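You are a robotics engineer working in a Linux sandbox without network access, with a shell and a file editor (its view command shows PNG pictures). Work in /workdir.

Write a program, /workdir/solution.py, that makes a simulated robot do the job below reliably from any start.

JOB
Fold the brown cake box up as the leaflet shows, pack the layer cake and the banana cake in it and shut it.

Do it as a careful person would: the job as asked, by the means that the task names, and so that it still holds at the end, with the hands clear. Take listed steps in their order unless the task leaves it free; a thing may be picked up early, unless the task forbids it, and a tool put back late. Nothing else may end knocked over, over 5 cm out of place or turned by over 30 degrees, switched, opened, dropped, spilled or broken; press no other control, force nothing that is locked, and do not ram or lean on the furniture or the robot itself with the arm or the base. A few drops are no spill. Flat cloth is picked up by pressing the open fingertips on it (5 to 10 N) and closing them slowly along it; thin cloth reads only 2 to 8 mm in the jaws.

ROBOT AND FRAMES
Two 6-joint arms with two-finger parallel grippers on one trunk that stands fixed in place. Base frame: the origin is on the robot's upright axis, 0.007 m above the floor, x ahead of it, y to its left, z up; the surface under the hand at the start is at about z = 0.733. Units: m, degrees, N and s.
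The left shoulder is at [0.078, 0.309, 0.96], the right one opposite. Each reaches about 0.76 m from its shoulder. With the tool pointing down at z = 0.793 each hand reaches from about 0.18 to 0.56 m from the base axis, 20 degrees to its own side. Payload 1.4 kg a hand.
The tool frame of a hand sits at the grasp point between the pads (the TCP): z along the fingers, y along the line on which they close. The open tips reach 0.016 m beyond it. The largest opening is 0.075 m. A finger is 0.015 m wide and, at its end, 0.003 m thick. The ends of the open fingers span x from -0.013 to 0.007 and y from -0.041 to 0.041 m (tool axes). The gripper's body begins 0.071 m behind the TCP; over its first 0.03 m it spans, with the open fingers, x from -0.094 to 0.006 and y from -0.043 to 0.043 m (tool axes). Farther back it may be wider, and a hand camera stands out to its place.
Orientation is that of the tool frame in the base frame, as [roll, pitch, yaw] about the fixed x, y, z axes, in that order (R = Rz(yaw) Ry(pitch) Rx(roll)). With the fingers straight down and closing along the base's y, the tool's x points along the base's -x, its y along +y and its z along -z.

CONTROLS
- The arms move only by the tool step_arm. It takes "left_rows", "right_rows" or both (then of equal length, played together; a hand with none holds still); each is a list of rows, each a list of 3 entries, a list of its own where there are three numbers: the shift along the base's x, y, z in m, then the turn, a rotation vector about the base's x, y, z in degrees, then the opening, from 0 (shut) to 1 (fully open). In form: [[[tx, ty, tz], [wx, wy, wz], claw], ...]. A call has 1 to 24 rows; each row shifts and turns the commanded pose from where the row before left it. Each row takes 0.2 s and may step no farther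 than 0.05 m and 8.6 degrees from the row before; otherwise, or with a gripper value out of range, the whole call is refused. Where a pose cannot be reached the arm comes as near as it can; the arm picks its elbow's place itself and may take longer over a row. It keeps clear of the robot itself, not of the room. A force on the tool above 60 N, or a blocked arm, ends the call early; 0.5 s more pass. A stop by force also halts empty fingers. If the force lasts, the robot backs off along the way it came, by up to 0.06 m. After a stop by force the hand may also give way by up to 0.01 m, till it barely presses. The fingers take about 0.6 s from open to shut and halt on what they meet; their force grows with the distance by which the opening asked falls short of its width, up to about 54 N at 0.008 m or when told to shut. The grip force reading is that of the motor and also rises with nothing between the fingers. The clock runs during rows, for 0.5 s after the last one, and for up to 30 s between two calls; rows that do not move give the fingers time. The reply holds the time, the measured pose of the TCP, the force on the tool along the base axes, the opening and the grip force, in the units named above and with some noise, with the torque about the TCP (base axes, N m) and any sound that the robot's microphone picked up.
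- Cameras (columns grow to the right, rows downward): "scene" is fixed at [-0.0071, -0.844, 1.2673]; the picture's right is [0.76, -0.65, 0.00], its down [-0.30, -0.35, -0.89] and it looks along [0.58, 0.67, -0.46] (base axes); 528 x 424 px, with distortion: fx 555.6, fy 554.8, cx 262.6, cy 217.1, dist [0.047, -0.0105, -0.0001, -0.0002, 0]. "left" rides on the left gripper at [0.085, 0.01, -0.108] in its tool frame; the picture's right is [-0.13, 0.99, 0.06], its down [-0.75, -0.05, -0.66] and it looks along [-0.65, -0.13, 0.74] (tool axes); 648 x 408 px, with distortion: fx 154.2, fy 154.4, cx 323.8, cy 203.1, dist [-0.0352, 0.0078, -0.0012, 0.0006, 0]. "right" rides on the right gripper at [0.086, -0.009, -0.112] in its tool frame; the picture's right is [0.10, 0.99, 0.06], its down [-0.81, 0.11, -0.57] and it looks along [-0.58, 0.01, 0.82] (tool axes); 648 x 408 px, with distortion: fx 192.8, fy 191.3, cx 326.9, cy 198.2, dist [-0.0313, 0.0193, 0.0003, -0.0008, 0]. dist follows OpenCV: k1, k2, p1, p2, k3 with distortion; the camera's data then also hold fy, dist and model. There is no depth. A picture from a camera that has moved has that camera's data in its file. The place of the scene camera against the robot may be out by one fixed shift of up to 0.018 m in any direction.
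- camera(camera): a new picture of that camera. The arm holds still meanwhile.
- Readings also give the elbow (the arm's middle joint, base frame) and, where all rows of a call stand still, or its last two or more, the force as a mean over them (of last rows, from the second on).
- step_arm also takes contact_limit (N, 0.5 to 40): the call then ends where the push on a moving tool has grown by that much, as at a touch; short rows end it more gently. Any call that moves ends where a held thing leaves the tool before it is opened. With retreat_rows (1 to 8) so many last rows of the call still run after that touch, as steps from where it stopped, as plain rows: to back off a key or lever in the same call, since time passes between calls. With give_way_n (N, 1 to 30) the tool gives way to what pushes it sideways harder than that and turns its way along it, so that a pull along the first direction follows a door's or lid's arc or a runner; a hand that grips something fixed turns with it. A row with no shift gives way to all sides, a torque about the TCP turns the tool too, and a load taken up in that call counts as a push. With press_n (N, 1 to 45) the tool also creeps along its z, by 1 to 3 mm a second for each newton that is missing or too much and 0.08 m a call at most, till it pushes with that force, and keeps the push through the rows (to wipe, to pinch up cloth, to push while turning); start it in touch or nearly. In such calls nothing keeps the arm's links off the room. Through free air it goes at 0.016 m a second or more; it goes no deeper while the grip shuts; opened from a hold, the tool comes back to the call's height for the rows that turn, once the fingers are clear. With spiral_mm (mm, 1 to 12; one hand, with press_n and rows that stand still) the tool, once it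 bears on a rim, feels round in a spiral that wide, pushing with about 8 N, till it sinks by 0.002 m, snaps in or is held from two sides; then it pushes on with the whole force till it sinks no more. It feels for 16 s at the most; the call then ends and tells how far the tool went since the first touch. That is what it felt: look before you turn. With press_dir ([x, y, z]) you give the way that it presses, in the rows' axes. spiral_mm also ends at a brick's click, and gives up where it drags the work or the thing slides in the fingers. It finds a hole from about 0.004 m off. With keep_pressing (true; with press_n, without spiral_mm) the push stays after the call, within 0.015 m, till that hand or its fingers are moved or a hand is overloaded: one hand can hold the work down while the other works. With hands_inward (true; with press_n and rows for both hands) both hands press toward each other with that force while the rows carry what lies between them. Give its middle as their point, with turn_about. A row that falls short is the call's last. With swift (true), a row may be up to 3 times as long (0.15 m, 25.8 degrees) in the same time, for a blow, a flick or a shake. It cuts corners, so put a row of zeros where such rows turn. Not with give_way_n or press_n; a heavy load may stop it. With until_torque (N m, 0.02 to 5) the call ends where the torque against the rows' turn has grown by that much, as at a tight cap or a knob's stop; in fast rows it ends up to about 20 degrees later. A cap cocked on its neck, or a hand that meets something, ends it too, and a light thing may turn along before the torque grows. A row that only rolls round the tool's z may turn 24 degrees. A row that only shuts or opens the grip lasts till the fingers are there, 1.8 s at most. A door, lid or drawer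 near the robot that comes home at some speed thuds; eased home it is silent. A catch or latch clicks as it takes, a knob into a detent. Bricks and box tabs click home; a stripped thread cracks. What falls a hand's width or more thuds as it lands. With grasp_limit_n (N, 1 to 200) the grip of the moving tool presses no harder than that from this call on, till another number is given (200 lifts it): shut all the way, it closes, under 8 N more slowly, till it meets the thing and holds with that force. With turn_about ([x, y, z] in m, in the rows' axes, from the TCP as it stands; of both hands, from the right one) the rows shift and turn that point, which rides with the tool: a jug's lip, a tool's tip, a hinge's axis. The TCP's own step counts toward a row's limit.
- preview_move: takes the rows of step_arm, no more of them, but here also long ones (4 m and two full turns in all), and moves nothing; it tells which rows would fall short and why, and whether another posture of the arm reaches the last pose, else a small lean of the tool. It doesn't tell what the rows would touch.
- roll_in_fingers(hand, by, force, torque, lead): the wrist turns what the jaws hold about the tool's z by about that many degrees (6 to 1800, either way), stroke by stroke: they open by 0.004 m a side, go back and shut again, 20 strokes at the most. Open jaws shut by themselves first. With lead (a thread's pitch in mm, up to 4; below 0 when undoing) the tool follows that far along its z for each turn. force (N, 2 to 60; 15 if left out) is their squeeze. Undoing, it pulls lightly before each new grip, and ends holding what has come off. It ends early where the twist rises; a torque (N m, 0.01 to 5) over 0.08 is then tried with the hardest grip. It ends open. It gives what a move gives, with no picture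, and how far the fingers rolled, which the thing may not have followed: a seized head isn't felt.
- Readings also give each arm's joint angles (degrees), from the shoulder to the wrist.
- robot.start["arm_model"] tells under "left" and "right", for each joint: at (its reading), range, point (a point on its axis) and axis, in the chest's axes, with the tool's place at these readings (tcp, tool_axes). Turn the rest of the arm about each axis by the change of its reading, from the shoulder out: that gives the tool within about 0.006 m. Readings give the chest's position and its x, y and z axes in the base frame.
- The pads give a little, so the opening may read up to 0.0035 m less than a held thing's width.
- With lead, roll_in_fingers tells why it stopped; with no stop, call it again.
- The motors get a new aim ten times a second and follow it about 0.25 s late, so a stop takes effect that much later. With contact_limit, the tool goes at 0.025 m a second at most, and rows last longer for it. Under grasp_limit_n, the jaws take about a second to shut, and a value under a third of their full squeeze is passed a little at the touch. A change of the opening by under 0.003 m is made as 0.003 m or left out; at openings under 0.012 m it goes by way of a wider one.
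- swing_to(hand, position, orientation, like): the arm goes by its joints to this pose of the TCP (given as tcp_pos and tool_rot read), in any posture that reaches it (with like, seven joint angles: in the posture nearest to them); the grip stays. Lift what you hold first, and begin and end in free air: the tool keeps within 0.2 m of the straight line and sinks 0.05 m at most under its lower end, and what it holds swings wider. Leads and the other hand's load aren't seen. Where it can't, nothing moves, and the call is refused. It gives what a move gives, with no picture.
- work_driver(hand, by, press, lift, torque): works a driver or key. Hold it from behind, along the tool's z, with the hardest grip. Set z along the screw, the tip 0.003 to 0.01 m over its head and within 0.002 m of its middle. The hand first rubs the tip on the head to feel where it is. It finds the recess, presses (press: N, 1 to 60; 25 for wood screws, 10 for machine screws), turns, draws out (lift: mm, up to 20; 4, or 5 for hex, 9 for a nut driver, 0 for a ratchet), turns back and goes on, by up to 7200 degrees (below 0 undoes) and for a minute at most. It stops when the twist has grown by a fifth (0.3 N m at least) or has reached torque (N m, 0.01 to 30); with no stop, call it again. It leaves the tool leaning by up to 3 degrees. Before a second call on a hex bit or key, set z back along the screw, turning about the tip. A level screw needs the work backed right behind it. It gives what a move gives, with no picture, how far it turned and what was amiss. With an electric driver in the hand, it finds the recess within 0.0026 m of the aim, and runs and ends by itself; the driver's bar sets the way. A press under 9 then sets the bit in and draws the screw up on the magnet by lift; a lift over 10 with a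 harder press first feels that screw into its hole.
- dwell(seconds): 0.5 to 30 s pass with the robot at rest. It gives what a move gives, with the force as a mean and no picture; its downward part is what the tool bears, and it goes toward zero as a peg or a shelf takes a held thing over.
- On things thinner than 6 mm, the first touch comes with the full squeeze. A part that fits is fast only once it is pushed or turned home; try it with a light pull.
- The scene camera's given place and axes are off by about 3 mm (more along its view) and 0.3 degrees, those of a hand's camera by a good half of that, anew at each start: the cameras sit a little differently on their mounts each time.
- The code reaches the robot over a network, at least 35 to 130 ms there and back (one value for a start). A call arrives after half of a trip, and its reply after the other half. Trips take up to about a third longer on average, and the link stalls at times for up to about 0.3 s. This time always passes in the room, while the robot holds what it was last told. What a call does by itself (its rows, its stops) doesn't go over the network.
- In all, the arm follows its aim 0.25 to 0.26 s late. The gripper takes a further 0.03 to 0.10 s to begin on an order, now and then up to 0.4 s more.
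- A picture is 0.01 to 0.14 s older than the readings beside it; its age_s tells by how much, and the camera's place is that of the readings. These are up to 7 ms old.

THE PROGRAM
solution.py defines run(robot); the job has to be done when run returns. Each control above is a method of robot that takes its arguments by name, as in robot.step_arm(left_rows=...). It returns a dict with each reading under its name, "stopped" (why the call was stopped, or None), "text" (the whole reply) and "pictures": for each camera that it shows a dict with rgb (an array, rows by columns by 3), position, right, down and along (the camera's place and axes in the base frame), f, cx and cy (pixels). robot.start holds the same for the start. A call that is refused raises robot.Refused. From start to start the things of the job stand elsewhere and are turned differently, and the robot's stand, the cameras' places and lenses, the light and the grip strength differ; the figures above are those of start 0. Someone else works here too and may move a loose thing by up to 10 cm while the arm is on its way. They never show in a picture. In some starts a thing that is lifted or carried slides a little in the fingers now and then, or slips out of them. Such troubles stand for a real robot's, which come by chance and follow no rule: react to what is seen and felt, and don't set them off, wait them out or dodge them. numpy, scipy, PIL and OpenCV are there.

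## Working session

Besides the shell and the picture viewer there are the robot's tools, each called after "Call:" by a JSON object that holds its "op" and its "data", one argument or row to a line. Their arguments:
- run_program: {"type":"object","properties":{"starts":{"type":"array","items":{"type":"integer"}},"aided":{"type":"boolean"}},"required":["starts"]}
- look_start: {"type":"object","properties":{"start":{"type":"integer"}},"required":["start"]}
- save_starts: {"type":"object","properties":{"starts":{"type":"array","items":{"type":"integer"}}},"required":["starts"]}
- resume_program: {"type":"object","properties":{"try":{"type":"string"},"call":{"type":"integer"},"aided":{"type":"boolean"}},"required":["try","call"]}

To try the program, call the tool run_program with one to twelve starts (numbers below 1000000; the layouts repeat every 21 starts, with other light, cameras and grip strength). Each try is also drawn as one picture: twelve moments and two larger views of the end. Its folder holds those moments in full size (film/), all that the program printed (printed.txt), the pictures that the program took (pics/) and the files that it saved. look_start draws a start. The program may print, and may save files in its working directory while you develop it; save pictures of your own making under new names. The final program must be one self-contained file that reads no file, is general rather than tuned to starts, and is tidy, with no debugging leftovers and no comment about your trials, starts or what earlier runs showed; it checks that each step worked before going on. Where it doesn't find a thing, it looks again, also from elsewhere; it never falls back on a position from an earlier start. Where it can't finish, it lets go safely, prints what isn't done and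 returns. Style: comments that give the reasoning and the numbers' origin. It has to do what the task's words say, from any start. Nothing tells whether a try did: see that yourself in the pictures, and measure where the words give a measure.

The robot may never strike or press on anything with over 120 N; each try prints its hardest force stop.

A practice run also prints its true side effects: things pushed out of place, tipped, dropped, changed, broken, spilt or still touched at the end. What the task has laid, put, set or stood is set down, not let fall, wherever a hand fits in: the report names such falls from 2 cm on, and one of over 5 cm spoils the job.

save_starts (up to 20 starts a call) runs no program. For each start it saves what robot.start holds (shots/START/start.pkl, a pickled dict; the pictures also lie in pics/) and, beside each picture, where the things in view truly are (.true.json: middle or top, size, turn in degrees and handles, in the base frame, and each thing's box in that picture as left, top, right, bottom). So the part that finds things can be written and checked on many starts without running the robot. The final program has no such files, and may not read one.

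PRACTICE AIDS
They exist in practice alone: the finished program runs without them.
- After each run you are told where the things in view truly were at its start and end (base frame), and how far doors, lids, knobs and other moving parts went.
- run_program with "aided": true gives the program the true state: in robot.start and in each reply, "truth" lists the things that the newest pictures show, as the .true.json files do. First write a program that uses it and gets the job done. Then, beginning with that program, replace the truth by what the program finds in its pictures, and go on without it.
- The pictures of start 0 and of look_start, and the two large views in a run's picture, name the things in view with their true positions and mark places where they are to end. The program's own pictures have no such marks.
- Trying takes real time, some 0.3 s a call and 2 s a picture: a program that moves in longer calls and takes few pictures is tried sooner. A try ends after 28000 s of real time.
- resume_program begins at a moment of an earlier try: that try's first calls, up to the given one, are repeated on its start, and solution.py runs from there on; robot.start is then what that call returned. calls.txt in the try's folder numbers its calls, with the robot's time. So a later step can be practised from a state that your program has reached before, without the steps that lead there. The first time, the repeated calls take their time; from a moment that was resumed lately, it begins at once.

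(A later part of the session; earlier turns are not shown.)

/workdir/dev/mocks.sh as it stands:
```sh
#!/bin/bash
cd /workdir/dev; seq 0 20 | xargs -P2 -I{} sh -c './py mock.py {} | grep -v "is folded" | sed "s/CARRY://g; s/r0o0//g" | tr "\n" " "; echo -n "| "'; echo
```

```bash
cd /workdir/src && cat h_lid.py i_run.py; cat ../dev/t_find.py
```

```text
# ---------------------------------------------------------------- the lid

def hold_front(rig):
    """The left hand holds the front wall lightly, or the box would tip or slide when its lid is pushed."""
    rig.left.travel(rig.at((0.35, 0, -1), EY, (-25, 78, 32)), 30)
    rig.left.settle(2)
    rig.left.move(gap=7)


def from_behind(rig, tilt, point):
    """The right hand's pose with its shut fingers on a point, leaning back by `tilt`."""
    return rig.at((0.3, sind(tilt), -cosd(tilt)), EY, point)


def on_lid(rig, back, lid, r, gap=0):
    """The right hand's pose on the lid's outer face, r from its hinge."""
    return from_behind(rig, np.interp(back, (60, 90), (58, 50)), outside("lid", -10, LID_V - r, 1.5 + gap, back=back, lid=lid))


def push_lid(rig, stations):
    """Leads the lid through stations of (back wall's angle, lid's angle, fingertip's distance from the hinge)."""
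    for a, b in zip(stations, stations[1:]):
        rig.right.move([on_lid(rig, *between) for between in np.linspace(a, b, 3)[1:]], push=rig.right.needed(6), speed=100)
        if norm(rig.right.miss) > 25:
            raise Upset


def lift_by_flap(rig, flap):
    """Lifts the lid by its flap as far as the two arms leave room; it springs back to a gap that takes a finger."""
    hand = rig.right

    def grip(way, back, lid, flap):
        frame = rig.belief.box @ panel_frames(dict(back=back, lid=lid, flap=flap))["flap"]
        return frame @ placed(aim((0.35, 1, 0), way * EZ), np.array([0, FLAP_V - 22, 0]))

    stations = [(0, 0, flap), (0, 0, 100), (7, 5, 100), (12, 10, 100), (18, 17, 100), (25, 21, 100)]
    way = hand.way_round(lambda way: [grip(way, *station) for station in stations])
    hand.travel(grip(way, *stations[0]), 40)
    hand.move(gap=0)
    hand.move([grip(way, *station) for station in stations], speed=100)
    rig.dwell(4)
    hand.move(grip(way, 12, 5, 75))
    hand.move(gap=50)
    hand.move(hand.goal @ shift(0, 0, -30))


# The back wall and the lid give alike at first; then the wall stands against the ears and the lid alone turns.
RISING = [(14, 11, 135), (25, 18, 135), (42, 15, 135), (60, 12, 135), (80, 12, 135), (90, 20, 135)]


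def stand_back_wall(rig, back, lid):
    """Gets the right hand's fingers under the lid and pushes it up till the back wall stands."""
    hand = rig.right
    if back + lid < 20:
        hand.travel(from_behind(rig, 58, (-10, FLAP_V - 48, 25)), 0, 120)
        hand.move(from_behind(rig, 58, (-10, FLAP_V - 23, 6)))
        hand.settle(2)
        hand.move(from_behind(rig, 58, (-10, FLAP_V + 15, 6)), speed=80)
    else:
        hand.travel(shift(*-70 * rig.belief.box[:3, 1]) @ on_lid(rig, back, lid, 135), 0, 240)
        hand.move(on_lid(rig, back, lid, 135, 2), speed=100)
    push_lid(rig, [(back, lid, 135)] + [station for station in RISING[:-1] if station[0] > back + 5] + [(90, max(lid, 20), 135)])
    rig.dwell(4)


def look_at_lid(rig):
    """The lid's angle shows by where its end is over the table, so the right hand looks from high above that."""
    rig.left.rest()
    rig.right.move(rig.right.raised(rig.right.goal, 240))
    folds = rig.look(rig.right, 40, -170, rot(EY, -10) @ DOWN, 270)
    rig.right.travel(from_behind(rig, 30, (-40, -420, 150)), height=240)
    return folds


def raise_lid(rig):
    for _ in tries(5, "the lid does not come up"):
        folds = rig.belief.folds
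        if folds["back"] > 30:
            return
        with attempt(rig.right, rig.left):
            if rig.left.gap > 10:
                hold_front(rig)
            if outside("lid", 0, FLAP_V, **folds)[2] < 12:
                for name, angle, sigma in (("back", 8, 4), ("lid", 3, 3), ("flap", None, 3)):
                    rig.belief.expect(name, angle, sigma)
                lift_by_flap(rig, folds["flap"])
                rig.look(rig.right, 0, -280)
                continue
            rig.belief.expect("back", 42, 15)
            rig.belief.expect("lid", 6, 3)
            stand_back_wall(rig, folds["back"], folds["lid"])
            rig.right.move([on_lid(rig, back, 5, 135) for back in (75, 60, 45)], push=NONE, speed=100)
            rig.right.move(shift(*-90 * rig.belief.box[:3, 1]) @ rig.right.goal)
            rig.left.move(gap=30)
        look_at_lid(rig)


def on_top(lid, gap=0):
    return outside("lid", 10, FLAP_V + 42, gap, back=90, lid=lid)


def over_lid(rig, lid, tilt, gap):
    return rig.at((0.25, -sind(tilt), -cosd(tilt)), (0, cosd(tilt), -sind(tilt)), on_top(lid), fingertip(-1, gap))


def tuck_flap(rig, lid, flap):
    """The left hand forks over the lid's corner, bends the flap in past square and leads it down behind the front wall."""
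    left, right = rig.hands

    def fork(lid, flap):
        a, b = on_top(lid, 4), outside("flap", 10, FLAP_V - 30, back=90, lid=lid, flap=flap)
        return rig.at(np.cross(unit(b - a), EX) + 0.2 * EX, b - a, (a + b) / 2), norm(b - a)

    T, gap = fork(lid - 2, flap)
    left.move(before_front(rig, 140, 50))
    left.move(before_front(rig, 140, 130))
    left.move(T @ shift(0, 0, -25), gap)
    left.settle(3)
    left.move(T, speed=50)
    # The left hand now pushes the box backward, so the right one leaves the lid and backs the box instead.
    right.move([on_lid(rig, 90, lid, 70, 30), on_lid(rig, 90, lid, -20, 35), from_behind(rig, 50, (10, -110, 40))], push=NONE)
    right.move(from_behind(rig, 50, (10, -84, 40)), speed=50)
    for angle, flap in ((57, 80), (56, 95), (55, 110), (55, 118), (55, 118), (62, 116), (68, 114), (73, 112), (77, 108), (80, 104)):
        T, gap = fork(max(angle, lid - 5), flap)
        right.move(push=right.needed(8))
        left.contact = fingertip(1, gap)
        left.move(T, gap, left.needed(8), speed=50)
    # The lid would spring up again, so the finger on it presses on while the other one lets the flap onto the wall.
    press_lid(rig, [(81, 22, 52), (83, 10, 54), (85, 2, 70)])


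def press_lid(rig, stations):
    """One finger presses the lid through stations of (angle, hand's lean, opening) and on down till it is flush.
    By then the hand leans so that the other finger can't land on the front wall."""
    left, right = rig.hands
    for angle, tilt, gap in stations + [(angle, -8, 70) for angle in (87, 89, 89.5, 90, 90)]:
        if angle == 90 and right.push.any():  # freed later, the back wall would spring out and lift the lid again
            right.move(from_behind(rig, 50, (10, -200, 60)), push=NONE)
        push, left.contact = left.needed(14) * (0.3, 0.3, 1), fingertip(-1, gap)
        left.move(over_lid(rig, angle, tilt, gap), gap, push, speed=50)
    rig.dwell(6)
    left.move(shift(0, 0, 90) @ left.goal, push=NONE)


def before_front(rig, v, z):
    return rig.at((0.2, -1, -0.7), EY, (-10, v, z))


def shut(rig):
    left, right = rig.hands
    for _ in tries(4, "the lid does not stay shut"):
        folds = look_at_lid(rig)
        ajar = 180 - folds["back"] - folds["lid"]
        if ajar < 3:
            return
        for name, sigma in (("back", 15), ("lid", 20), ("flap", 14)):
            rig.belief.expect(name, 90, sigma)
        with attempt(left, right):
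            if ajar < 12:  # so low, the flap can only be inside
                left.travel(over_lid(rig, 86 - ajar, -8, 70), 70, 100)
                press_lid(rig, [(90 - ajar, -8, 70)])
                continue
            if folds["lid"] < 30:
                hold_front(rig)
                stand_back_wall(rig, folds["back"], folds["lid"])
                left.move(gap=30)
                left.move(shift(0, 0, 35) @ left.goal)
                left.move([shift(*50 * rig.belief.box[:3, 1]) @ left.goal, before_front(rig, 120, 45)])
            else:
                left.travel(before_front(rig, 150, 45), 30)
            left.move(before_front(rig, 85, 42), speed=60)
            if folds["lid"] >= 30:
                stand_back_wall(rig, folds["back"], folds["lid"])
            push_lid(rig, [(90, max(folds["lid"], lid), r) for lid, r in ((20, 135), (33, 110), (48, 85), (58, 85), (66, 85))])
            rig.dwell(6)  # bent too far and eased back, the lid no longer pushes the box away once the left hand is gone
            push_lid(rig, [(90, max(folds["lid"], lid), 85) for lid in (66, 61)])
            tuck_flap(rig, max(folds["lid"], 60), folds["flap"])


# ---------------------------------------------------------------- the job

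# The folds follow the leaflet's order. The cakes lie side by side with a finger's room between them and the walls.
STEPS = [
    ("find the box", find_box),
    ("make room for folding", make_room),
    ("fold up the sides", fold_sides),
    ("fold in the ears", fold_ears),
    ("roll and lock the front wall", fold_front),
    ("fold the wings and the flap", fold_wings_and_flap),
    ("raise the back wall and the lid", raise_lid),
    ("pack the layer cake", lambda rig: pack(rig, "layer cake", -37)),
    ("pack the banana cake", lambda rig: pack(rig, "banana cake", 28)),
    ("shut the box", shut),
]


def run(robot):
    rig, left_to_do = Rig(robot), list(STEPS)
    try:
        while left_to_do:
            left_to_do[0][1](rig)
            left_to_do.pop(0)
        print("The box is folded, packed and shut.")
    except (Failed, robot.Refused) as why:
        print(f"Stopped, because {why}. Not done:", ", ".join(name for name, _ in left_to_do))
        for hand in rig.hands:
            with suppress(Failed, robot.Refused):
                hand.let_go()
    for hand in rig.hands:
        with suppress(Failed, robot.Refused):
            hand.rest(240 if left_to_do else CLEAR)
from ld import *
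for s in range(40):
    st=start(s); c,R=boxframe(truth(s)); t=np.r_[c*1000,bearing(*R[:2,0])]
    b=find_blank([View(n,st['pictures'][n],st) for n in ('scene','right','left')])
    if b is None or abs(b.place-t).max()>12: print(s,b and b.place-t)
```

```bash
cd /workdir/dev && (time ./py t_find.py) 2>&1 | tail -20 && ./mocks.sh | tr '|' '\n' | cut -c1-200
```

```text
14 [ 4.4 15.8 -4.4  0.4]
27 [-0.4 15.4  0.7 -0.3]
30 [-2.3 12.9 -5.6  0.4]
34 [-5.9 14.2 -5.7  0.1]

real	1m11.448s
user	1m9.868s
sys	0m0.683s
1 925 144 l:p25>610,200 b:p25>610,290 cpu 8 
 0 955 144 b:p25>610,290 DRAG:l:p30r25o40>624,137(6,90,30) LIMIT(take_cake/travel J3 2) cpu 11 
 2 965 144 DRAG:l:p30r25o40>668,227(32,-32,-45) b:p20>600,320 cpu 10 
 3 869 144 b:p20>600,245 DRAG:l:p45r0o20>649,137(-8,-30,-30) cpu 9 
 4 953 148 b:p20>600,275 DRAG:l:p15r18o0>594,111(0,0,-30) l:p35>600,170 cpu 11 
 5 904 144 l:p20>600,275 DRAG:b:p40r25o-20>641,128(0,15,-90) cpu 9 
 6 851 140 l:p25>600,170 cpu 8 
 7 913 144 b:p25>600,170 l:p20>600,275 cpu 8 
 8 836 140 l:p25>600,170 cpu 8 
 9 925 144 b:p30>610,215 l:p40>600,305 cpu 8 
 10 929 144 l:p30>600,185 b:p30>600,275 cpu 8 
 11 877 140 DRAG:b:p30r18o20>646,283(0,0,-90) cpu 10 
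 12 893 144 l:p25>620,275 b:p35>600,170 cpu 8 
 13 983 148 b:p20>600,260 DRAG:l:p30r25o0>623,88(-5,-37,30) l:p35>610,155 cpu 9 
 14 877 144 b:p45>600,170 l:p20>600,275 cpu 8 
 15 937 144 b:p25>610,155 l:p20>600,275 cpu 8 
 16 945 148 l:p20>600,260 DRAG:b:p30r25o0>628,110(-8,-13,60) b:p35>610,155 cpu 10 
 17 878 144 b:p45>620,170 l:p20>600,275 cpu 8 
 18 926 144 b:p25>610,185 l:p45>610,275 cpu 8 
 19 893 144 l:p40>600,155 b:p20>600,275 cpu 9 
 20 937 144 b:p35>610,155 l:p20>600,275 cpu 8 
 
```

```bash
cd /workdir/dev && cat harness.py && cat s.py
```

```text
import pickle, traceback, time, sys, base64, zlib
TK = {'near side':'right side','far side':'left side','near front ear':'right front ear','far front ear':'left front ear','near back ear':'right back ear','far back ear':'left back ear',
      'front':'front wall','top':'wall top','inner':'inner wall','back':'back wall','lid':'lid','near wing':'right lid wing','far wing':'left lid wing','flap':'lid flap'}
SH = {k: ''.join(w[0] for w in k.split()) if ' ' in k else k[:2].upper() for k in TK}
class Rec:
    def __init__(self, robot):
        self.r = robot; self.start = robot.start; self.Refused = robot.Refused
        self.log = [('start', {}, robot.start)]; self.th = {}; self.see(robot.start)
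    def see(self, out):
        self.now = {x['name'].replace('brown cake box ', ''): x for x in out.get('truth', [])}; self.th.update(self.now)
    def __getattr__(self, name):
        def f(**kw):
            if len(self.log) > 2500: raise RuntimeError("too many calls")
            out = getattr(self.r, name)(**kw); self.see(out)
            small = dict(out, pictures={k: dict(p, rgb=cv2.imencode('.png', np.asarray(p['rgb']))[1]) for k, p in out.get('pictures', {}).items()})
            self.log.append((name, kw, small))
            for l in out['text'].split('\n'):
                if name != 'camera' and not l.startswith(('left_', 'right_', 'chest', 'time_s', 'stops so')) and 'joints allow' not in l:
                    OUT.append('LEFT' if 'left the tool' in l else '{%d %s}' % (call(), re.sub(r'approached as far as the arm can|\(the readings.*|\(1 is at the shoulder\)', '', l)[:150]))
            return out
        return f
NOTES, OUT, STATES, LOOKS, FIRST, BLOB, REC, RIG, OFF, SHOWN, STEP, LAST, MOCK = [], [], {}, {}, 0, None, None, None, np.zeros(4), {}, 0, 99, False
def call(): return FIRST + len(REC.log) - 1
def f0(a): return ','.join('%.0f' % (x + 0.0) for x in np.round(np.ravel(a)) + 0.0)
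def note(*a):
    NOTES.append('[%d] ' % call() + ' '.join(map(str, (*OUT, *a)))); OUT.clear()
def tplace(th):
    b = th['brown cake box']; yaw = (b['yaw'] + 360) % 360 - 180
    return np.r_[np.array(b['centre']) * 1000, yaw]
def tnow(k): return REC.th.get(TK[k], {}).get('now', 0)
def changes():
    o = ['%s=%.0f' % (SH[k], tnow(k)) for k in TK if abs(tnow(k) - SHOWN.get(k, 0)) > 2.5 and not SHOWN.update({k: tnow(k)})]
    b = REC.th.get('brown cake box')
    if b and (abs(tplace(REC.th) - SHOWN.get('box', 0)) > (6, 6, 3, 3)).any(): SHOWN['box'] = tplace(REC.th); o.append('box' + f0(SHOWN['box']) + (' t%d' % b['tilt'] if b['tilt'] else ''))
    for n in CAKES:
        c = REC.th.get(n)
        if c and abs(np.r_[np.array(c['centre']) * 1000, c['tilt']] - SHOWN.get(n, 0)).max() > 4: SHOWN[n] = np.r_[np.array(c['centre']) * 1000, c['tilt']]; o.append(n[:3] + f0(SHOWN[n]))
    return ' '.join(o)
def save():
    STATES[call()] = pickle.dumps(dict(step=STEP, off=OFF, shown=SHOWN, x=RIG.belief.x, cov=RIG.belief.cov, heard=RIG.heard, cakes={k: c.numbers for k, c in RIG.cakes.items()},
                                       hands=[{k: v for k, v in vars(h).items() if k != 'rig'} for h in RIG.hands]))
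def wrap(owner, name, before=None, after=None):
    get, put = (owner.__getitem__, owner.__setitem__) if isinstance(owner, dict) else (lambda n: getattr(owner, n), lambda n, v: setattr(owner, n, v))
    f = get(name)
    def g(*a, **k):
        if before: before(*a, **k)
        try: r = f(*a, **k)
        except Upset as e:
            if not hasattr(e, 'told'): e.told = 1; OUT.append('UPSET(%s %s@%d)' % (e, name, call()))
            raise
        if after: after(r, *a, **k)
        return r
    put(name, g)
def after_track(ok, rig, views):
    e = f0((rig.belief.place - tplace(REC.th) - OFF)[[0, 1, 3]]) if REC.th else f0(rig.belief.place[[0, 1, 3]])
    prior = dict(zip(CREASES, np.sqrt(np.diag(LOOKS[call()][1]))[54:]))
    bad = ['%s~%.0f' % (SH[k], a) for k, a in rig.belief.folds.items() if (abs(a - tnow(k)) > 2.5 or not REC.th) and prior[k] > 2.5]
    OUT.append('<%d %s%s %s>' % (call(), '' if ok else 'FAIL ', f0(100 * np.array(SHARES)), ' '.join([e] + bad)))
SHARES = []
def before_track(rig, views): SHARES.clear(); LOOKS[call()] = (rig.belief.x.copy(), rig.belief.cov.copy())
def order_check(r, h, T, push):
    q = h.ordered; m = min((q - LOW).min(), (HIGH - q).min()); short = norm(chain(h.name, solve(h.name, inv(RIG.belief.correction(h.name, q)) @ T))[0][:3, 3] - (inv(RIG.belief.correction(h.name, q)) @ T)[:3, 3])
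    if m < -2 or short > 2:
        w = [f.name for f in traceback.extract_stack() if f.name not in ('g', 'order_check', 'rows_for', 'play', 'move', 'settle')][-2:]
        k = 'LIMIT(%s J%d' % ('/'.join(w), 1 + np.minimum(q - LOW, HIGH - q).argmin()); v = max(-m, short)
        old = [o for o in OUT if str(o).startswith(k)]
        for o in old: v = max(v, float(o.split()[-1][:-1])); OUT.remove(o)
        OUT.append('%s %.0f)' % (k, v))
def instrument():
    G = globals()
    wrap(Belief, 'fitted', None, lambda r, *a, **k: SHARES.extend(r[1]))
    wrap(Rig, 'track', before_track, after_track); wrap(Rig, 'look', lambda *a, **k: save()); wrap(Hand, 'order', None, order_check); wrap(Hand, 'play')
    wrap(Rig, 'dwell', None, lambda r, rig, s: s > 2 and REC.th and OUT.append('(%s)' % changes()))
    for o, names in ((Crease, 'stroke bend press_over'), (Front, 'swing_up push_up set_top roll_in press_top'),
                     (G, 'hold drag_cake carry_cake hold_front lift_by_flap stand_back_wall push_lid tuck_flap')):
        for n in names.split(): wrap(o, n, None, lambda r, *a, n=n, **k: OUT.append('%s: %s' % (n, changes())))
    for n in 'fold_up fold_ear slide_box'.split(): wrap(G, n, None, lambda r, *a, n=n, **k: note(changes()))
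    wrap(G, 'grip_gently', None, lambda r, h, w, y, f: OUT.append('grip %.1f/%.1f+%.0f %.1fN' % (h.width, w, y - w - 4, h.squeeze)))
    def gd(g): return 'p%.0fr%.0fo%.0f' % (np.degrees(np.arcsin(abs(g[0, 2]))), np.degrees(np.arcsin(abs(g[2, 1]))), apply(g, TIP)[0]) + 's' * int(abs(g[0, 1]) > .1)
    wrap(G, 'carry_cake', lambda rig, c, g, T, h: OUT.append('CARRY:%s:%s>%s' % (c.name[0], gd(g), f0(T[:2, 3]))))
    wrap(G, 'drag_cake', lambda rig, c, g, w: OUT.append('DRAG:%s:%s>%s(%s)' % (c.name[0], gd(g), f0((c.frame @ w[-1])[:2, 3]), f0([*w[-1][:2, 3], bearing(*w[-1][:2, 0])]))))
    def cal(r, rig):
        if REC.th: OFF[:] = rig.belief.place - tplace(REC.th)
        OUT.append('cal %s off %s' % (f0(100 * np.array(SHARES[-14:])), f0(OFF)))
    wrap(G, 'calibrate', lambda rig: SHARES.clear(), cal)
    def cakefit(r, *a, **k):
        if sys._getframe(2).f_code.co_name == '<genexpr>': return
        c, q = r; t = REC.th.get(c.name); OUT.append('<%d %s q%.0f %s>' % (call(), c.name[:3], 100 * q, f0(np.r_[c.numbers[:2] - OFF[:2] - 1000 * np.array(t['centre'][:2]), (c.numbers[3] - t['yaw'] + 90) % 180 - 90]) if t else f0(c.numbers)))
    wrap(G, 'fit_cake', None, cakefit)
    wrap(G, 'find_cake', lambda *a: LOOKS.update({call(): (RIG.belief.x.copy(), RIG.belief.cov.copy())}), lambda r, b, v, n: r[1] < .76 - .03 * len(v) and OUT.append('<%d no %s%.0f>' % (call(), n[:3], 100 * r[1])))
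    def made(r, rig, robot):
        global RIG; RIG = rig
        if BLOB:
            rig.belief = Belief(ST['x'], ST['cov']); rig.heard = ST['heard']; rig.cakes = {k: Cake(k, *c) for k, c in ST['cakes'].items()}
            for h, v in zip(rig.hands, ST['hands']): vars(h).update(v)
    wrap(Rig, '__init__', None, made)
    def step(i, name, f):
        def g(rig):
            global STEP; STEP = i; save()
            try: f(rig)
            except Failed as e: note('FAILED', e, changes()); raise
            note(changes(), '#%d done' % i)
        return name, g
    STEPS[:] = [step(i, *s) for i, s in enumerate(STEPS) if STEP <= i <= LAST]
real_run = run
def run(robot):
    global REC, ST, STEP, FIRST
    REC = Rec(robot)
    if BLOB: FIRST, blob = BLOB[min(BLOB, key=lambda t: abs(t - robot.start['time_s']))]; ST = pickle.loads(zlib.decompress(base64.b64decode(blob))); STEP = ST['step']; OFF[:] = ST['off']; SHOWN.update(ST['shown'])
    instrument()
    try: real_run(REC)
    except Exception:
        e = sys.exc_info(); note('EXC', repr(e[1]), ' < '.join('%s:%d' % (f.name, f.lineno) for f in traceback.extract_tb(e[2])[:0:-1] if f.name != 'g')); print(NOTES[-1][-300:])
    finally:
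        note('END', changes(), 'cpu %.0f' % time.process_time())
        if not MOCK: pickle.dump([None] * FIRST + REC.log, open('log.pkl', 'wb')); pickle.dump((STATES, LOOKS), open('states.pkl', 'wb'))
        open('notes.txt', 'w').write('\n'.join(NOTES) + '\n')
"""s.py RUN...: what was unusual in these runs, in short"""
import sys,glob,re
for d in [d for r in sys.argv[1:] for d in sorted(glob.glob('/workdir/runs/%s*'%r))]:
    t=re.sub(r'\s+',' ',open(d+'/notes.txt').read()); o=[]
    for m in re.finditer(r'cal [\d,]* off \S+|UPSET\(.*?\)|LIMIT\(.*?\)|\{.*?\}|<.*?>|FAILED.{0,45}|EXC.{0,200}|(stroke|bend|press_over|roll_in|push_up|tuck_flap|lift_by_flap|carry_cake): ((?:\w+=-?\d+ |\w{3}\d+,\S+ )*)',t):
        s=m[0]
        if s[0]=='<':
            w=s[1:-1].split()
            if w[1]=='no' or w[1]=='FAIL': o.append(s); continue
            if w[1] in('lay','ban'):
                if 0<int(w[2][1:])<50: o.append(s)
                continue
            sh=list(map(int,w[1].split(','))); e=[abs(int(x)) for x in w[2].split(',')]
            if len(sh)>2 or sh[0]<75 or 4<max(e)<200: o.append(s)
        elif s[0]=='{': o.append('click' if 'click, click' in s else s[:110])
        elif s.startswith('cal'): o.append('cal%d %s'%(min(map(int,s.split()[1].split(','))),s.split()[3]))
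        elif m[1]: a=re.search(r'=(-?\d+)',m[2]); o.append({'stroke':'s','bend':'U','press_over':'P'}[m[1]]+(a[1] if a else '-') if m[1] in('stroke','bend','press_over') else m[1][:4]+':'+m[2].strip())
    end=dict(re.findall(r'(\w+)=(-?\d+)',t))
    print('==',d.split('/')[-1],*o,'|',re.findall(r'#\d',t)[-1:],*['%s%s'%kv for kv in end.items()])
```

Call:
{"op": "run_program", "data": {
  "starts": [45,54,60,61,62,63,64,65,66,67,68,69],
  "aided": true
}}

```text
start 45: the program ran to its end; ended at 610 s after 426 calls; force stops 0; side effects: none; picture: runs/090_start45/film.png
truly, at the start (base frame, m): brown cake box middle [0.466, -0.052, 0.744], turned -165.0 degrees; layer cake middle [0.653, 0.106, 0.759], turned -157.0 degrees; brown cake box inside top [0.467, -0.054, 0.746], turned -165.0 degrees; banana cake middle [0.521, 0.329, 0.759], turned -137.0 degrees; brown cake box right side middle [0.352, -0.083, 0.744], turned to 0.0 degrees (shut 90.0, open 0.0); brown cake box right back ear middle [0.381, -0.187, 0.744], turned to 0.0 degrees (shut 90.0, open 0.0); brown cake box right front ear middle [0.324, 0.02, 0.744], turned to -0.0 degrees (shut 90.0, open 0.0); brown cake box back wall middle [0.495, -0.157, 0.744], turned to -0.0 degrees (shut 90.0, open 0.0); brown cake box front wall middle [0.438, 0.052, 0.744], turned to -0.0 degrees (shut 90.0, open 0.0); brown cake box wall top middle [0.43, 0.081, 0.744], turned to -0.0 degrees (shut 90.0, open 0.0); brown cake box right lid wing middle [0.419, -0.288, 0.744], turned to 0.0 degrees (shut 90.0, open 0.0); brown cake box inner wall middle [0.422, 0.109, 0.744], turned to -0.0 degrees (shut 90.0, open 0.0); brown cake box lid middle [0.522, -0.256, 0.744], turned to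 0.0 degrees (shut 90.0, open 0.0); brown cake box left side middle [0.58, -0.021, 0.744], turned to 0.0 degrees (shut 90.0, open 0.0); brown cake box left back ear middle [0.608, -0.125, 0.744], turned to 0.0 degrees (shut 90.0, open 0.0); brown cake box left front ear middle [0.552, 0.083, 0.744], turned to -0.0 degrees (shut 90.0, open 0.0)
truly, at the end (base frame, m): brown cake box middle [0.662, -0.032, 0.744], turned -168.0 degrees; layer cake middle [0.691, 0.211, 0.759], turned 162.0 degrees; brown cake box inside top [0.662, -0.033, 0.746], turned -168.0 degrees; banana cake middle [0.596, 0.271, 0.759], turned -179.0 degrees; brown cake box right lid wing middle [0.601, -0.264, 0.744], turned to 0.0 degrees (shut 90.0, open 0.0); brown cake box right front ear middle [0.525, 0.049, 0.745], turned to 0.6 degrees (shut 90.0, open 0.0); brown cake box right back ear middle [0.569, -0.161, 0.745], turned to 0.1 degrees (shut 90.0, open 0.0); brown cake box inner wall middle [0.628, 0.132, 0.744], turned to 0.1 degrees (shut 90.0, open 0.0); brown cake box wall top middle [0.634, 0.104, 0.744], turned to 0.2 degrees (shut 90.0, open 0.0); brown cake box front wall middle [0.64, 0.074, 0.744], turned to 0.0 degrees (shut 90.0, open 0.0)
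truly, parts that move: brown cake box right side turns from 90 (shut) to 0 (open) degrees: 0 at the start, -0.1 to 14.2 on the way, 0.9 at the end; brown cake box right back ear turns from 90 (shut) to 0 (open) degrees: 0 at the start, 0 to 0.1 on the way, 0.1 at the end; brown cake box right front ear turns from 90 (shut) to 0 (open) degrees: -0 at the start, -0 to 0.7 on the way, 0.6 at the end; brown cake box back wall turns from 90 (shut) to 0 (open) degrees: -0 at the start, -0 to -0 on the way, -0 at the end; brown cake box front wall turns from 90 (shut) to 0 (open) degrees: -0 at the start, -0 to 0.4 on the way, 0 at the end; brown cake box wall top turns from 90 (shut) to 0 (open) degrees: -0 at the start, -0 to 0.2 on the way, 0.2 at the end; brown cake box right lid wing turns from 90 (shut) to 0 (open) degrees: 0 at the start, 0 to 0 on the way, 0 at the end; brown cake box inner wall turns from 90 (shut) to 0 (open) degrees: -0 at the start, -0 to 0.1 on the way, 0.1 at the end
Stopped, because the near side does not stay up. Not done: fold up the sides, fold in the ears, roll and lock the front wall, fold the wings and the flap, raise the back wall and the lid, pack the layer cake, pack the banana cake, shut the box

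start 54: the program ran to its end; ended at 1487 s after 986 calls; force stops 0; side effects: none; picture: runs/090_start54/film.png
truly, at the start (base frame, m): brown cake box middle [0.505, -0.137, 0.739], turned 176.0 degrees; layer cake middle [0.547, 0.326, 0.753], turned -21.0 degrees; brown cake box inside top [0.505, -0.139, 0.74], turned 176.0 degrees; banana cake middle [0.537, 0.208, 0.753], turned -7.0 degrees; brown cake box lid flap middle [0.483, -0.446, 0.739], turned to 0.0 degrees (shut 90.0, open 0.0); brown cake box right lid wing middle [0.383, -0.344, 0.739], turned to 0.0 degrees (shut 90.0, open 0.0); brown cake box lid middle [0.49, -0.348, 0.739], turned to 0.0 degrees (shut 90.0, open 0.0); brown cake box right back ear middle [0.38, -0.237, 0.739], turned to 0.0 degrees (shut 90.0, open 0.0); brown cake box left lid wing middle [0.597, -0.359, 0.739], turned to 0.0 degrees (shut 90.0, open 0.0); brown cake box back wall middle [0.497, -0.245, 0.739], turned to -0.0 degrees (shut 90.0, open 0.0); brown cake box left back ear middle [0.615, -0.253, 0.739], turned to 0.0 degrees (shut 90.0, open 0.0); brown cake box right side middle [0.387, -0.129, 0.739], turned to 0.0 degrees (shut 90.0, open 0.0)
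truly, at the end (base frame, m): brown cake box middle [0.454, 0.011, 0.739], turned -178.0 degrees; layer cake middle [0.449, -0.024, 0.756], turned 1.0 degrees; brown cake box inside top [0.455, 0.009, 0.74], turned -178.0 degrees; banana cake middle [0.454, 0.04, 0.756], turned 2.0 degrees; brown cake box wall top middle [0.452, 0.09, 0.793], turned to 81.8 degrees (shut 90.0, open 0.0); brown cake box front wall middle [0.452, 0.093, 0.766], turned to 89.5 degrees (shut 90.0, open 0.0); brown cake box inner wall middle [0.452, 0.086, 0.767], turned to 97.3 degrees (shut 90.0, open 0.0); brown cake box lid flap middle [0.453, 0.081, 0.765], turned to 85.7 degrees (shut 90.0, open 0.0); brown cake box right side middle [0.363, 0.009, 0.766], turned to 89.6 degrees (shut 90.0, open 0.0); brown cake box right lid wing middle [0.369, 0.004, 0.769], turned to 95.0 degrees (shut 90.0, open 0.0); brown cake box lid middle [0.455, 0.004, 0.789], turned to 94.1 degrees (shut 90.0, open 0.0); brown cake box right back ear middle [0.394, -0.069, 0.766], turned to 89.5 degrees (shut 90.0, open 0.0); brown cake box back wall middle [0.457, -0.071, 0.766], turned to 87.8 degrees (shut 90.0, open 0.0); brown cake box left lid wing middle [0.537, 0.009, 0.769], turned to 102.2 degrees (shut 90.0, open 0.0); brown cake box left side middle [0.546, 0.014, 0.766], turned to 89.6 degrees (shut 90.0, open 0.0); brown cake box left back ear middle [0.519, -0.066, 0.766], turned to 89.5 degrees (shut 90.0, open 0.0)
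truly, parts that move: brown cake box lid flap turns from 90 (shut) to 0 (open) degrees: 0 at the start, 0 to 114.4 on the way, 85.7 at the end; brown cake box right lid wing turns from 90 (shut) to 0 (open) degrees: 0 at the start, 0 to 160.1 on the way, 95 at the end; brown cake box lid turns from 90 (shut) to 0 (open) degrees: 0 at the start, -0.4 to 94.1 on the way, 94.1 at the end; brown cake box right back ear turns from 90 (shut) to 0 (open) degrees: 0 at the start, -24.8 to 153.4 on the way, 89.5 at the end; brown cake box left lid wing turns from 90 (shut) to 0 (open) degrees: 0 at the start, 0 to 172 on the way, 102.2 at the end; brown cake box back wall turns from 90 (shut) to 0 (open) degrees: -0 at the start, -1.2 to 90.5 on the way, 87.8 at the end; brown cake box left back ear turns from 90 (shut) to 0 (open) degrees: 0 at the start, -27.8 to 151.1 on the way, 89.5 at the end; brown cake box right side turns from 90 (shut) to 0 (open) degrees: 0 at the start, 0 to 145.1 on the way, 89.6 at the end
The box is folded, packed and shut.

start 60: the program ran to its end; ended at 1355 s after 883 calls; force stops 0; side effects: none; picture: runs/090_start60/film.png
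truly, at the start (base frame, m): brown cake box middle [0.482, -0.217, 0.748], turned -156.0 degrees; layer cake middle [0.657, 0.047, 0.762], turned -26.0 degrees; brown cake box inside top [0.483, -0.219, 0.749], turned -156.0 degrees; banana cake middle [0.5, 0.139, 0.762], turned -86.0 degrees; brown cake box right side middle [0.375, -0.266, 0.748], turned to 0.0 degrees (shut 90.0, open 0.0); brown cake box right front ear middle [0.33, -0.168, 0.748], turned to -0.0 degrees (shut 90.0, open 0.0); brown cake box front wall middle [0.437, -0.119, 0.748], turned to -0.0 degrees (shut 90.0, open 0.0); brown cake box right back ear middle [0.419, -0.364, 0.748], turned to 0.0 degrees (shut 90.0, open 0.0); brown cake box wall top middle [0.425, -0.092, 0.748], turned to -0.0 degrees (shut 90.0, open 0.0); brown cake box inner wall middle [0.413, -0.065, 0.748], turned to -0.0 degrees (shut 90.0, open 0.0); brown cake box back wall middle [0.527, -0.316, 0.748], turned to -0.0 degrees (shut 90.0, open 0.0); brown cake box left side middle [0.59, -0.168, 0.748], turned to 0.0 degrees (shut 90.0, open 0.0); brown cake box left front ear middle [0.545, -0.071, 0.748], turned to -0.0 degrees (shut 90.0, open 0.0); brown cake box right lid wing middle [0.473, -0.457, 0.748], turned to 0.0 degrees (shut 90.0, open 0.0); brown cake box lid middle [0.57, -0.41, 0.748], turned to 0.0 degrees (shut 90.0, open 0.0); brown cake box left back ear middle [0.634, -0.266, 0.748], turned to 0.0 degrees (shut 90.0, open 0.0)
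truly, at the end (base frame, m): brown cake box middle [0.453, 0.01, 0.748], turned -179.0 degrees; layer cake middle [0.449, -0.025, 0.765], turned 1.0 degrees; brown cake box inside top [0.453, 0.008, 0.749], turned -179.0 degrees; banana cake middle [0.453, 0.044, 0.765], turned 0.0 degrees; brown cake box wall top middle [0.452, 0.089, 0.801], turned to 80.7 degrees (shut 90.0, open 0.0); brown cake box front wall middle [0.452, 0.092, 0.774], turned to 89.5 degrees (shut 90.0, open 0.0); brown cake box inner wall middle [0.452, 0.085, 0.776], turned to 98.4 degrees (shut 90.0, open 0.0); brown cake box lid flap middle [0.453, 0.081, 0.776], turned to 89.1 degrees (shut 90.0, open 0.0); brown cake box right side middle [0.362, 0.009, 0.774], turned to 89.7 degrees (shut 90.0, open 0.0); brown cake box right lid wing middle [0.368, 0.007, 0.779], turned to 95.2 degrees (shut 90.0, open 0.0); brown cake box lid middle [0.453, 0.005, 0.799], turned to 91.2 degrees (shut 90.0, open 0.0); brown cake box right back ear middle [0.392, -0.069, 0.774], turned to 90.0 degrees (shut 90.0, open 0.0); brown cake box back wall middle [0.454, -0.072, 0.774], turned to 90.0 degrees (shut 90.0, open 0.0); brown cake box left lid wing middle [0.536, 0.009, 0.779], turned to 101.3 degrees (shut 90.0, open 0.0); brown cake box left side middle [0.545, 0.011, 0.774], turned to 89.4 degrees (shut 90.0, open 0.0); brown cake box left back ear middle [0.517, -0.068, 0.775], turned to 89.6 degrees (shut 90.0, open 0.0)
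truly, parts that move: brown cake box right side turns from 90 (shut) to 0 (open) degrees: 0 at the start, 0 to 146.8 on the way, 89.7 at the end; brown cake box right front ear turns from 90 (shut) to 0 (open) degrees: -0 at the start, -27.9 to 148.5 on the way, 89.6 at the end; brown cake box front wall turns from 90 (shut) to 0 (open) degrees: -0 at the start, -0.9 to 90.5 on the way, 89.5 at the end; brown cake box right back ear turns from 90 (shut) to 0 (open) degrees: 0 at the start, -27.9 to 153.5 on the way, 90 at the end; brown cake box wall top turns from 90 (shut) to 0 (open) degrees: -0 at the start, -0.1 to 98.2 on the way, 80.7 at the end; brown cake box inner wall turns from 90 (shut) to 0 (open) degrees: -0 at the start, -0 to 110.5 on the way, 98.4 at the end; brown cake box back wall turns from 90 (shut) to 0 (open) degrees: -0 at the start, -1 to 90.5 on the way, 90 at the end; brown cake box left side turns from 90 (shut) to 0 (open) degrees: 0 at the start, 0 to 147.2 on the way, 89.4 at the end
The box is folded, packed and shut.

start 61: the program ran to its end; ended at 1466 s after 1000 calls; force stops 0; side effects: none; picture: runs/090_start61/film.png
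truly, at the start (base frame, m): brown cake box middle [0.424, -0.349, 0.748], turned -170.0 degrees; layer cake middle [0.49, -0.06, 0.763], turned 20.0 degrees; brown cake box inside top [0.424, -0.351, 0.749], turned -170.0 degrees; banana cake middle [0.473, 0.077, 0.763], turned 67.0 degrees; brown cake box right side middle [0.308, -0.37, 0.748], turned to 0.0 degrees (shut 90.0, open 0.0); brown cake box right back ear middle [0.327, -0.476, 0.748], turned to 0.0 degrees (shut 90.0, open 0.0); brown cake box right front ear middle [0.289, -0.264, 0.748], turned to -0.0 degrees (shut 90.0, open 0.0); brown cake box back wall middle [0.443, -0.456, 0.748], turned to -0.0 degrees (shut 90.0, open 0.0); brown cake box front wall middle [0.405, -0.243, 0.748], turned to -0.0 degrees (shut 90.0, open 0.0); brown cake box right lid wing middle [0.356, -0.579, 0.748], turned to 0.0 degrees (shut 90.0, open 0.0); brown cake box wall top middle [0.4, -0.213, 0.748], turned to -0.0 degrees (shut 90.0, open 0.0); brown cake box inner wall middle [0.394, -0.184, 0.748], turned to -0.0 degrees (shut 90.0, open 0.0); brown cake box lid middle [0.462, -0.557, 0.748], turned to 0.0 degrees (shut 90.0, open 0.0); brown cake box left side middle [0.54, -0.328, 0.748], turned to 0.0 degrees (shut 90.0, open 0.0); brown cake box left back ear middle [0.559, -0.434, 0.748], turned to 0.0 degrees (shut 90.0, open 0.0); brown cake box left front ear middle [0.521, -0.222, 0.748], turned to -0.0 degrees (shut 90.0, open 0.0)
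truly, at the end (base frame, m): brown cake box middle [0.471, 0.002, 0.748], turned -178.0 degrees; layer cake middle [0.474, -0.035, 0.766], turned 1.0 degrees; brown cake box inside top [0.471, 0.001, 0.749], turned -178.0 degrees; banana cake middle [0.472, 0.029, 0.766], turned -179.0 degrees; brown cake box wall top middle [0.468, 0.081, 0.802], turned to 80.9 degrees (shut 90.0, open 0.0); brown cake box front wall middle [0.468, 0.084, 0.775], turned to 89.5 degrees (shut 90.0, open 0.0); brown cake box inner wall middle [0.469, 0.077, 0.776], turned to 98.3 degrees (shut 90.0, open 0.0); brown cake box lid flap middle [0.469, 0.073, 0.781], turned to 88.1 degrees (shut 90.0, open 0.0); brown cake box right side middle [0.379, -0.001, 0.775], turned to 89.5 degrees (shut 90.0, open 0.0); brown cake box right lid wing middle [0.386, -0.004, 0.782], turned to 95.3 degrees (shut 90.0, open 0.0); brown cake box right back ear middle [0.411, -0.078, 0.775], turned to 89.5 degrees (shut 90.0, open 0.0); brown cake box lid middle [0.471, -0.005, 0.802], turned to 91.6 degrees (shut 90.0, open 0.0); brown cake box back wall middle [0.474, -0.08, 0.775], turned to 87.6 degrees (shut 90.0, open 0.0); brown cake box left lid wing middle [0.556, 0.002, 0.782], turned to 97.1 degrees (shut 90.0, open 0.0); brown cake box left side middle [0.563, 0.005, 0.775], turned to 89.7 degrees (shut 90.0, open 0.0); brown cake box left back ear middle [0.536, -0.074, 0.775], turned to 89.5 degrees (shut 90.0, open 0.0)
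truly, parts that move: brown cake box right side turns from 90 (shut) to 0 (open) degrees: 0 at the start, 0 to 144.8 on the way, 89.5 at the end; brown cake box right back ear turns from 90 (shut) to 0 (open) degrees: 0 at the start, -23.7 to 153 on the way, 89.5 at the end; brown cake box right front ear turns from 90 (shut) to 0 (open) degrees: -0 at the start, -23.8 to 147.9 on the way, 89.6 at the end; brown cake box back wall turns from 90 (shut) to 0 (open) degrees: -0 at the start, -2.5 to 90.5 on the way, 87.6 at the end; brown cake box front wall turns from 90 (shut) to 0 (open) degrees: -0 at the start, -0.4 to 90.5 on the way, 89.5 at the end; brown cake box right lid wing turns from 90 (shut) to 0 (open) degrees: 0 at the start, 0 to 160 on the way, 95.3 at the end; brown cake box wall top turns from 90 (shut) to 0 (open) degrees: -0 at the start, -0.8 to 98.1 on the way, 80.9 at the end; brown cake box inner wall turns from 90 (shut) to 0 (open) degrees: -0 at the start, -0 to 109.7 on the way, 98.3 at the end
The box is folded, packed and shut.

start 62: the program ran to its end; ended at 1373 s after 909 calls; force stops 0; side effects: none; picture: runs/090_start62/film.png
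truly, at the start (base frame, m): brown cake box middle [0.463, -0.15, 0.733], turned -179.0 degrees; layer cake middle [0.386, 0.078, 0.747], turned -159.0 degrees; brown cake box inside top [0.463, -0.151, 0.735], turned -179.0 degrees; banana cake middle [0.63, 0.113, 0.747], turned 172.0 degrees; brown cake box right side middle [0.345, -0.151, 0.733], turned to 0.0 degrees (shut 90.0, open 0.0); brown cake box right back ear middle [0.346, -0.258, 0.733], turned to 0.0 degrees (shut 90.0, open 0.0); brown cake box back wall middle [0.464, -0.258, 0.733], turned to -0.0 degrees (shut 90.0, open 0.0); brown cake box right front ear middle [0.344, -0.043, 0.733], turned to -0.0 degrees (shut 90.0, open 0.0); brown cake box right lid wing middle [0.357, -0.365, 0.733], turned to 0.0 degrees (shut 90.0, open 0.0); brown cake box front wall middle [0.462, -0.041, 0.733], turned to -0.0 degrees (shut 90.0, open 0.0); brown cake box lid middle [0.465, -0.361, 0.733], turned to 0.0 degrees (shut 90.0, open 0.0); brown cake box inner wall middle [0.461, 0.018, 0.733], turned to -0.0 degrees (shut 90.0, open 0.0); brown cake box wall top middle [0.462, -0.012, 0.733], turned to -0.0 degrees (shut 90.0, open 0.0); brown cake box left side middle [0.581, -0.149, 0.733], turned to 0.0 degrees (shut 90.0, open 0.0); brown cake box left back ear middle [0.582, -0.256, 0.733], turned to 0.0 degrees (shut 90.0, open 0.0); brown cake box left front ear middle [0.58, -0.041, 0.733], turned to -0.0 degrees (shut 90.0, open 0.0)
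truly, at the end (base frame, m): brown cake box middle [0.464, 0.02, 0.733], turned -178.0 degrees; layer cake middle [0.466, -0.018, 0.75], turned -177.0 degrees; brown cake box inside top [0.464, 0.018, 0.735], turned -178.0 degrees; banana cake middle [0.465, 0.049, 0.75], turned -177.0 degrees; brown cake box wall top middle [0.46, 0.098, 0.787], turned to 81.4 degrees (shut 90.0, open 0.0); brown cake box front wall middle [0.46, 0.102, 0.76], turned to 89.5 degrees (shut 90.0, open 0.0); brown cake box inner wall middle [0.46, 0.094, 0.761], turned to 97.8 degrees (shut 90.0, open 0.0); brown cake box lid flap middle [0.461, 0.09, 0.758], turned to 85.8 degrees (shut 90.0, open 0.0); brown cake box right side middle [0.372, 0.016, 0.76], turned to 89.7 degrees (shut 90.0, open 0.0); brown cake box right lid wing middle [0.38, 0.012, 0.763], turned to 97.8 degrees (shut 90.0, open 0.0); brown cake box lid middle [0.464, 0.013, 0.783], turned to 94.1 degrees (shut 90.0, open 0.0); brown cake box right back ear middle [0.405, -0.061, 0.76], turned to 89.5 degrees (shut 90.0, open 0.0); brown cake box back wall middle [0.467, -0.062, 0.76], turned to 88.4 degrees (shut 90.0, open 0.0); brown cake box left lid wing middle [0.547, 0.019, 0.763], turned to 101.2 degrees (shut 90.0, open 0.0); brown cake box left side middle [0.555, 0.024, 0.76], turned to 89.6 degrees (shut 90.0, open 0.0); brown cake box left back ear middle [0.529, -0.056, 0.76], turned to 89.5 degrees (shut 90.0, open 0.0)
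truly, parts that move: brown cake box right side turns from 90 (shut) to 0 (open) degrees: 0 at the start, 0 to 147.7 on the way, 89.7 at the end; brown cake box right back ear turns from 90 (shut) to 0 (open) degrees: 0 at the start, -31.7 to 153.2 on the way, 89.5 at the end; brown cake box back wall turns from 90 (shut) to 0 (open) degrees: -0 at the start, -0.8 to 90.5 on the way, 88.4 at the end; brown cake box right front ear turns from 90 (shut) to 0 (open) degrees: -0 at the start, -31.8 to 148.3 on the way, 89.6 at the end; brown cake box right lid wing turns from 90 (shut) to 0 (open) degrees: 0 at the start, 0 to 164.2 on the way, 97.8 at the end; brown cake box front wall turns from 90 (shut) to 0 (open) degrees: -0 at the start, -0.6 to 90.5 on the way, 89.5 at the end; brown cake box lid turns from 90 (shut) to 0 (open) degrees: 0 at the start, -0.7 to 94.1 on the way, 94.1 at the end; brown cake box inner wall turns from 90 (shut) to 0 (open) degrees: -0 at the start, -0 to 110.4 on the way, 97.8 at the end
The box is folded, packed and shut.

start 63: the program ran to its end; ended at 556 s after 402 calls; force stops 0; side effects: none; picture: runs/090_start63/film.png
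truly, at the start (base frame, m): brown cake box middle [0.466, -0.208, 0.734], turned -168.0 degrees; layer cake middle [0.714, 0.145, 0.75], turned 99.0 degrees; brown cake box inside top [0.466, -0.21, 0.736], turned -168.0 degrees; banana cake middle [0.474, 0.204, 0.75], turned 91.0 degrees; brown cake box right lid wing middle [0.404, -0.44, 0.734], turned to 0.0 degrees (shut 90.0, open 0.0); brown cake box right back ear middle [0.372, -0.338, 0.734], turned to 0.0 degrees (shut 90.0, open 0.0); brown cake box right side middle [0.35, -0.232, 0.734], turned to 0.0 degrees (shut 90.0, open 0.0); brown cake box lid middle [0.509, -0.415, 0.734], turned to 0.0 degrees (shut 90.0, open 0.0); brown cake box lid flap middle [0.528, -0.512, 0.734], turned to 0.0 degrees (shut 90.0, open 0.0); brown cake box back wall middle [0.488, -0.315, 0.734], turned to -0.0 degrees (shut 90.0, open 0.0); brown cake box right front ear middle [0.329, -0.127, 0.734], turned to -0.0 degrees (shut 90.0, open 0.0)
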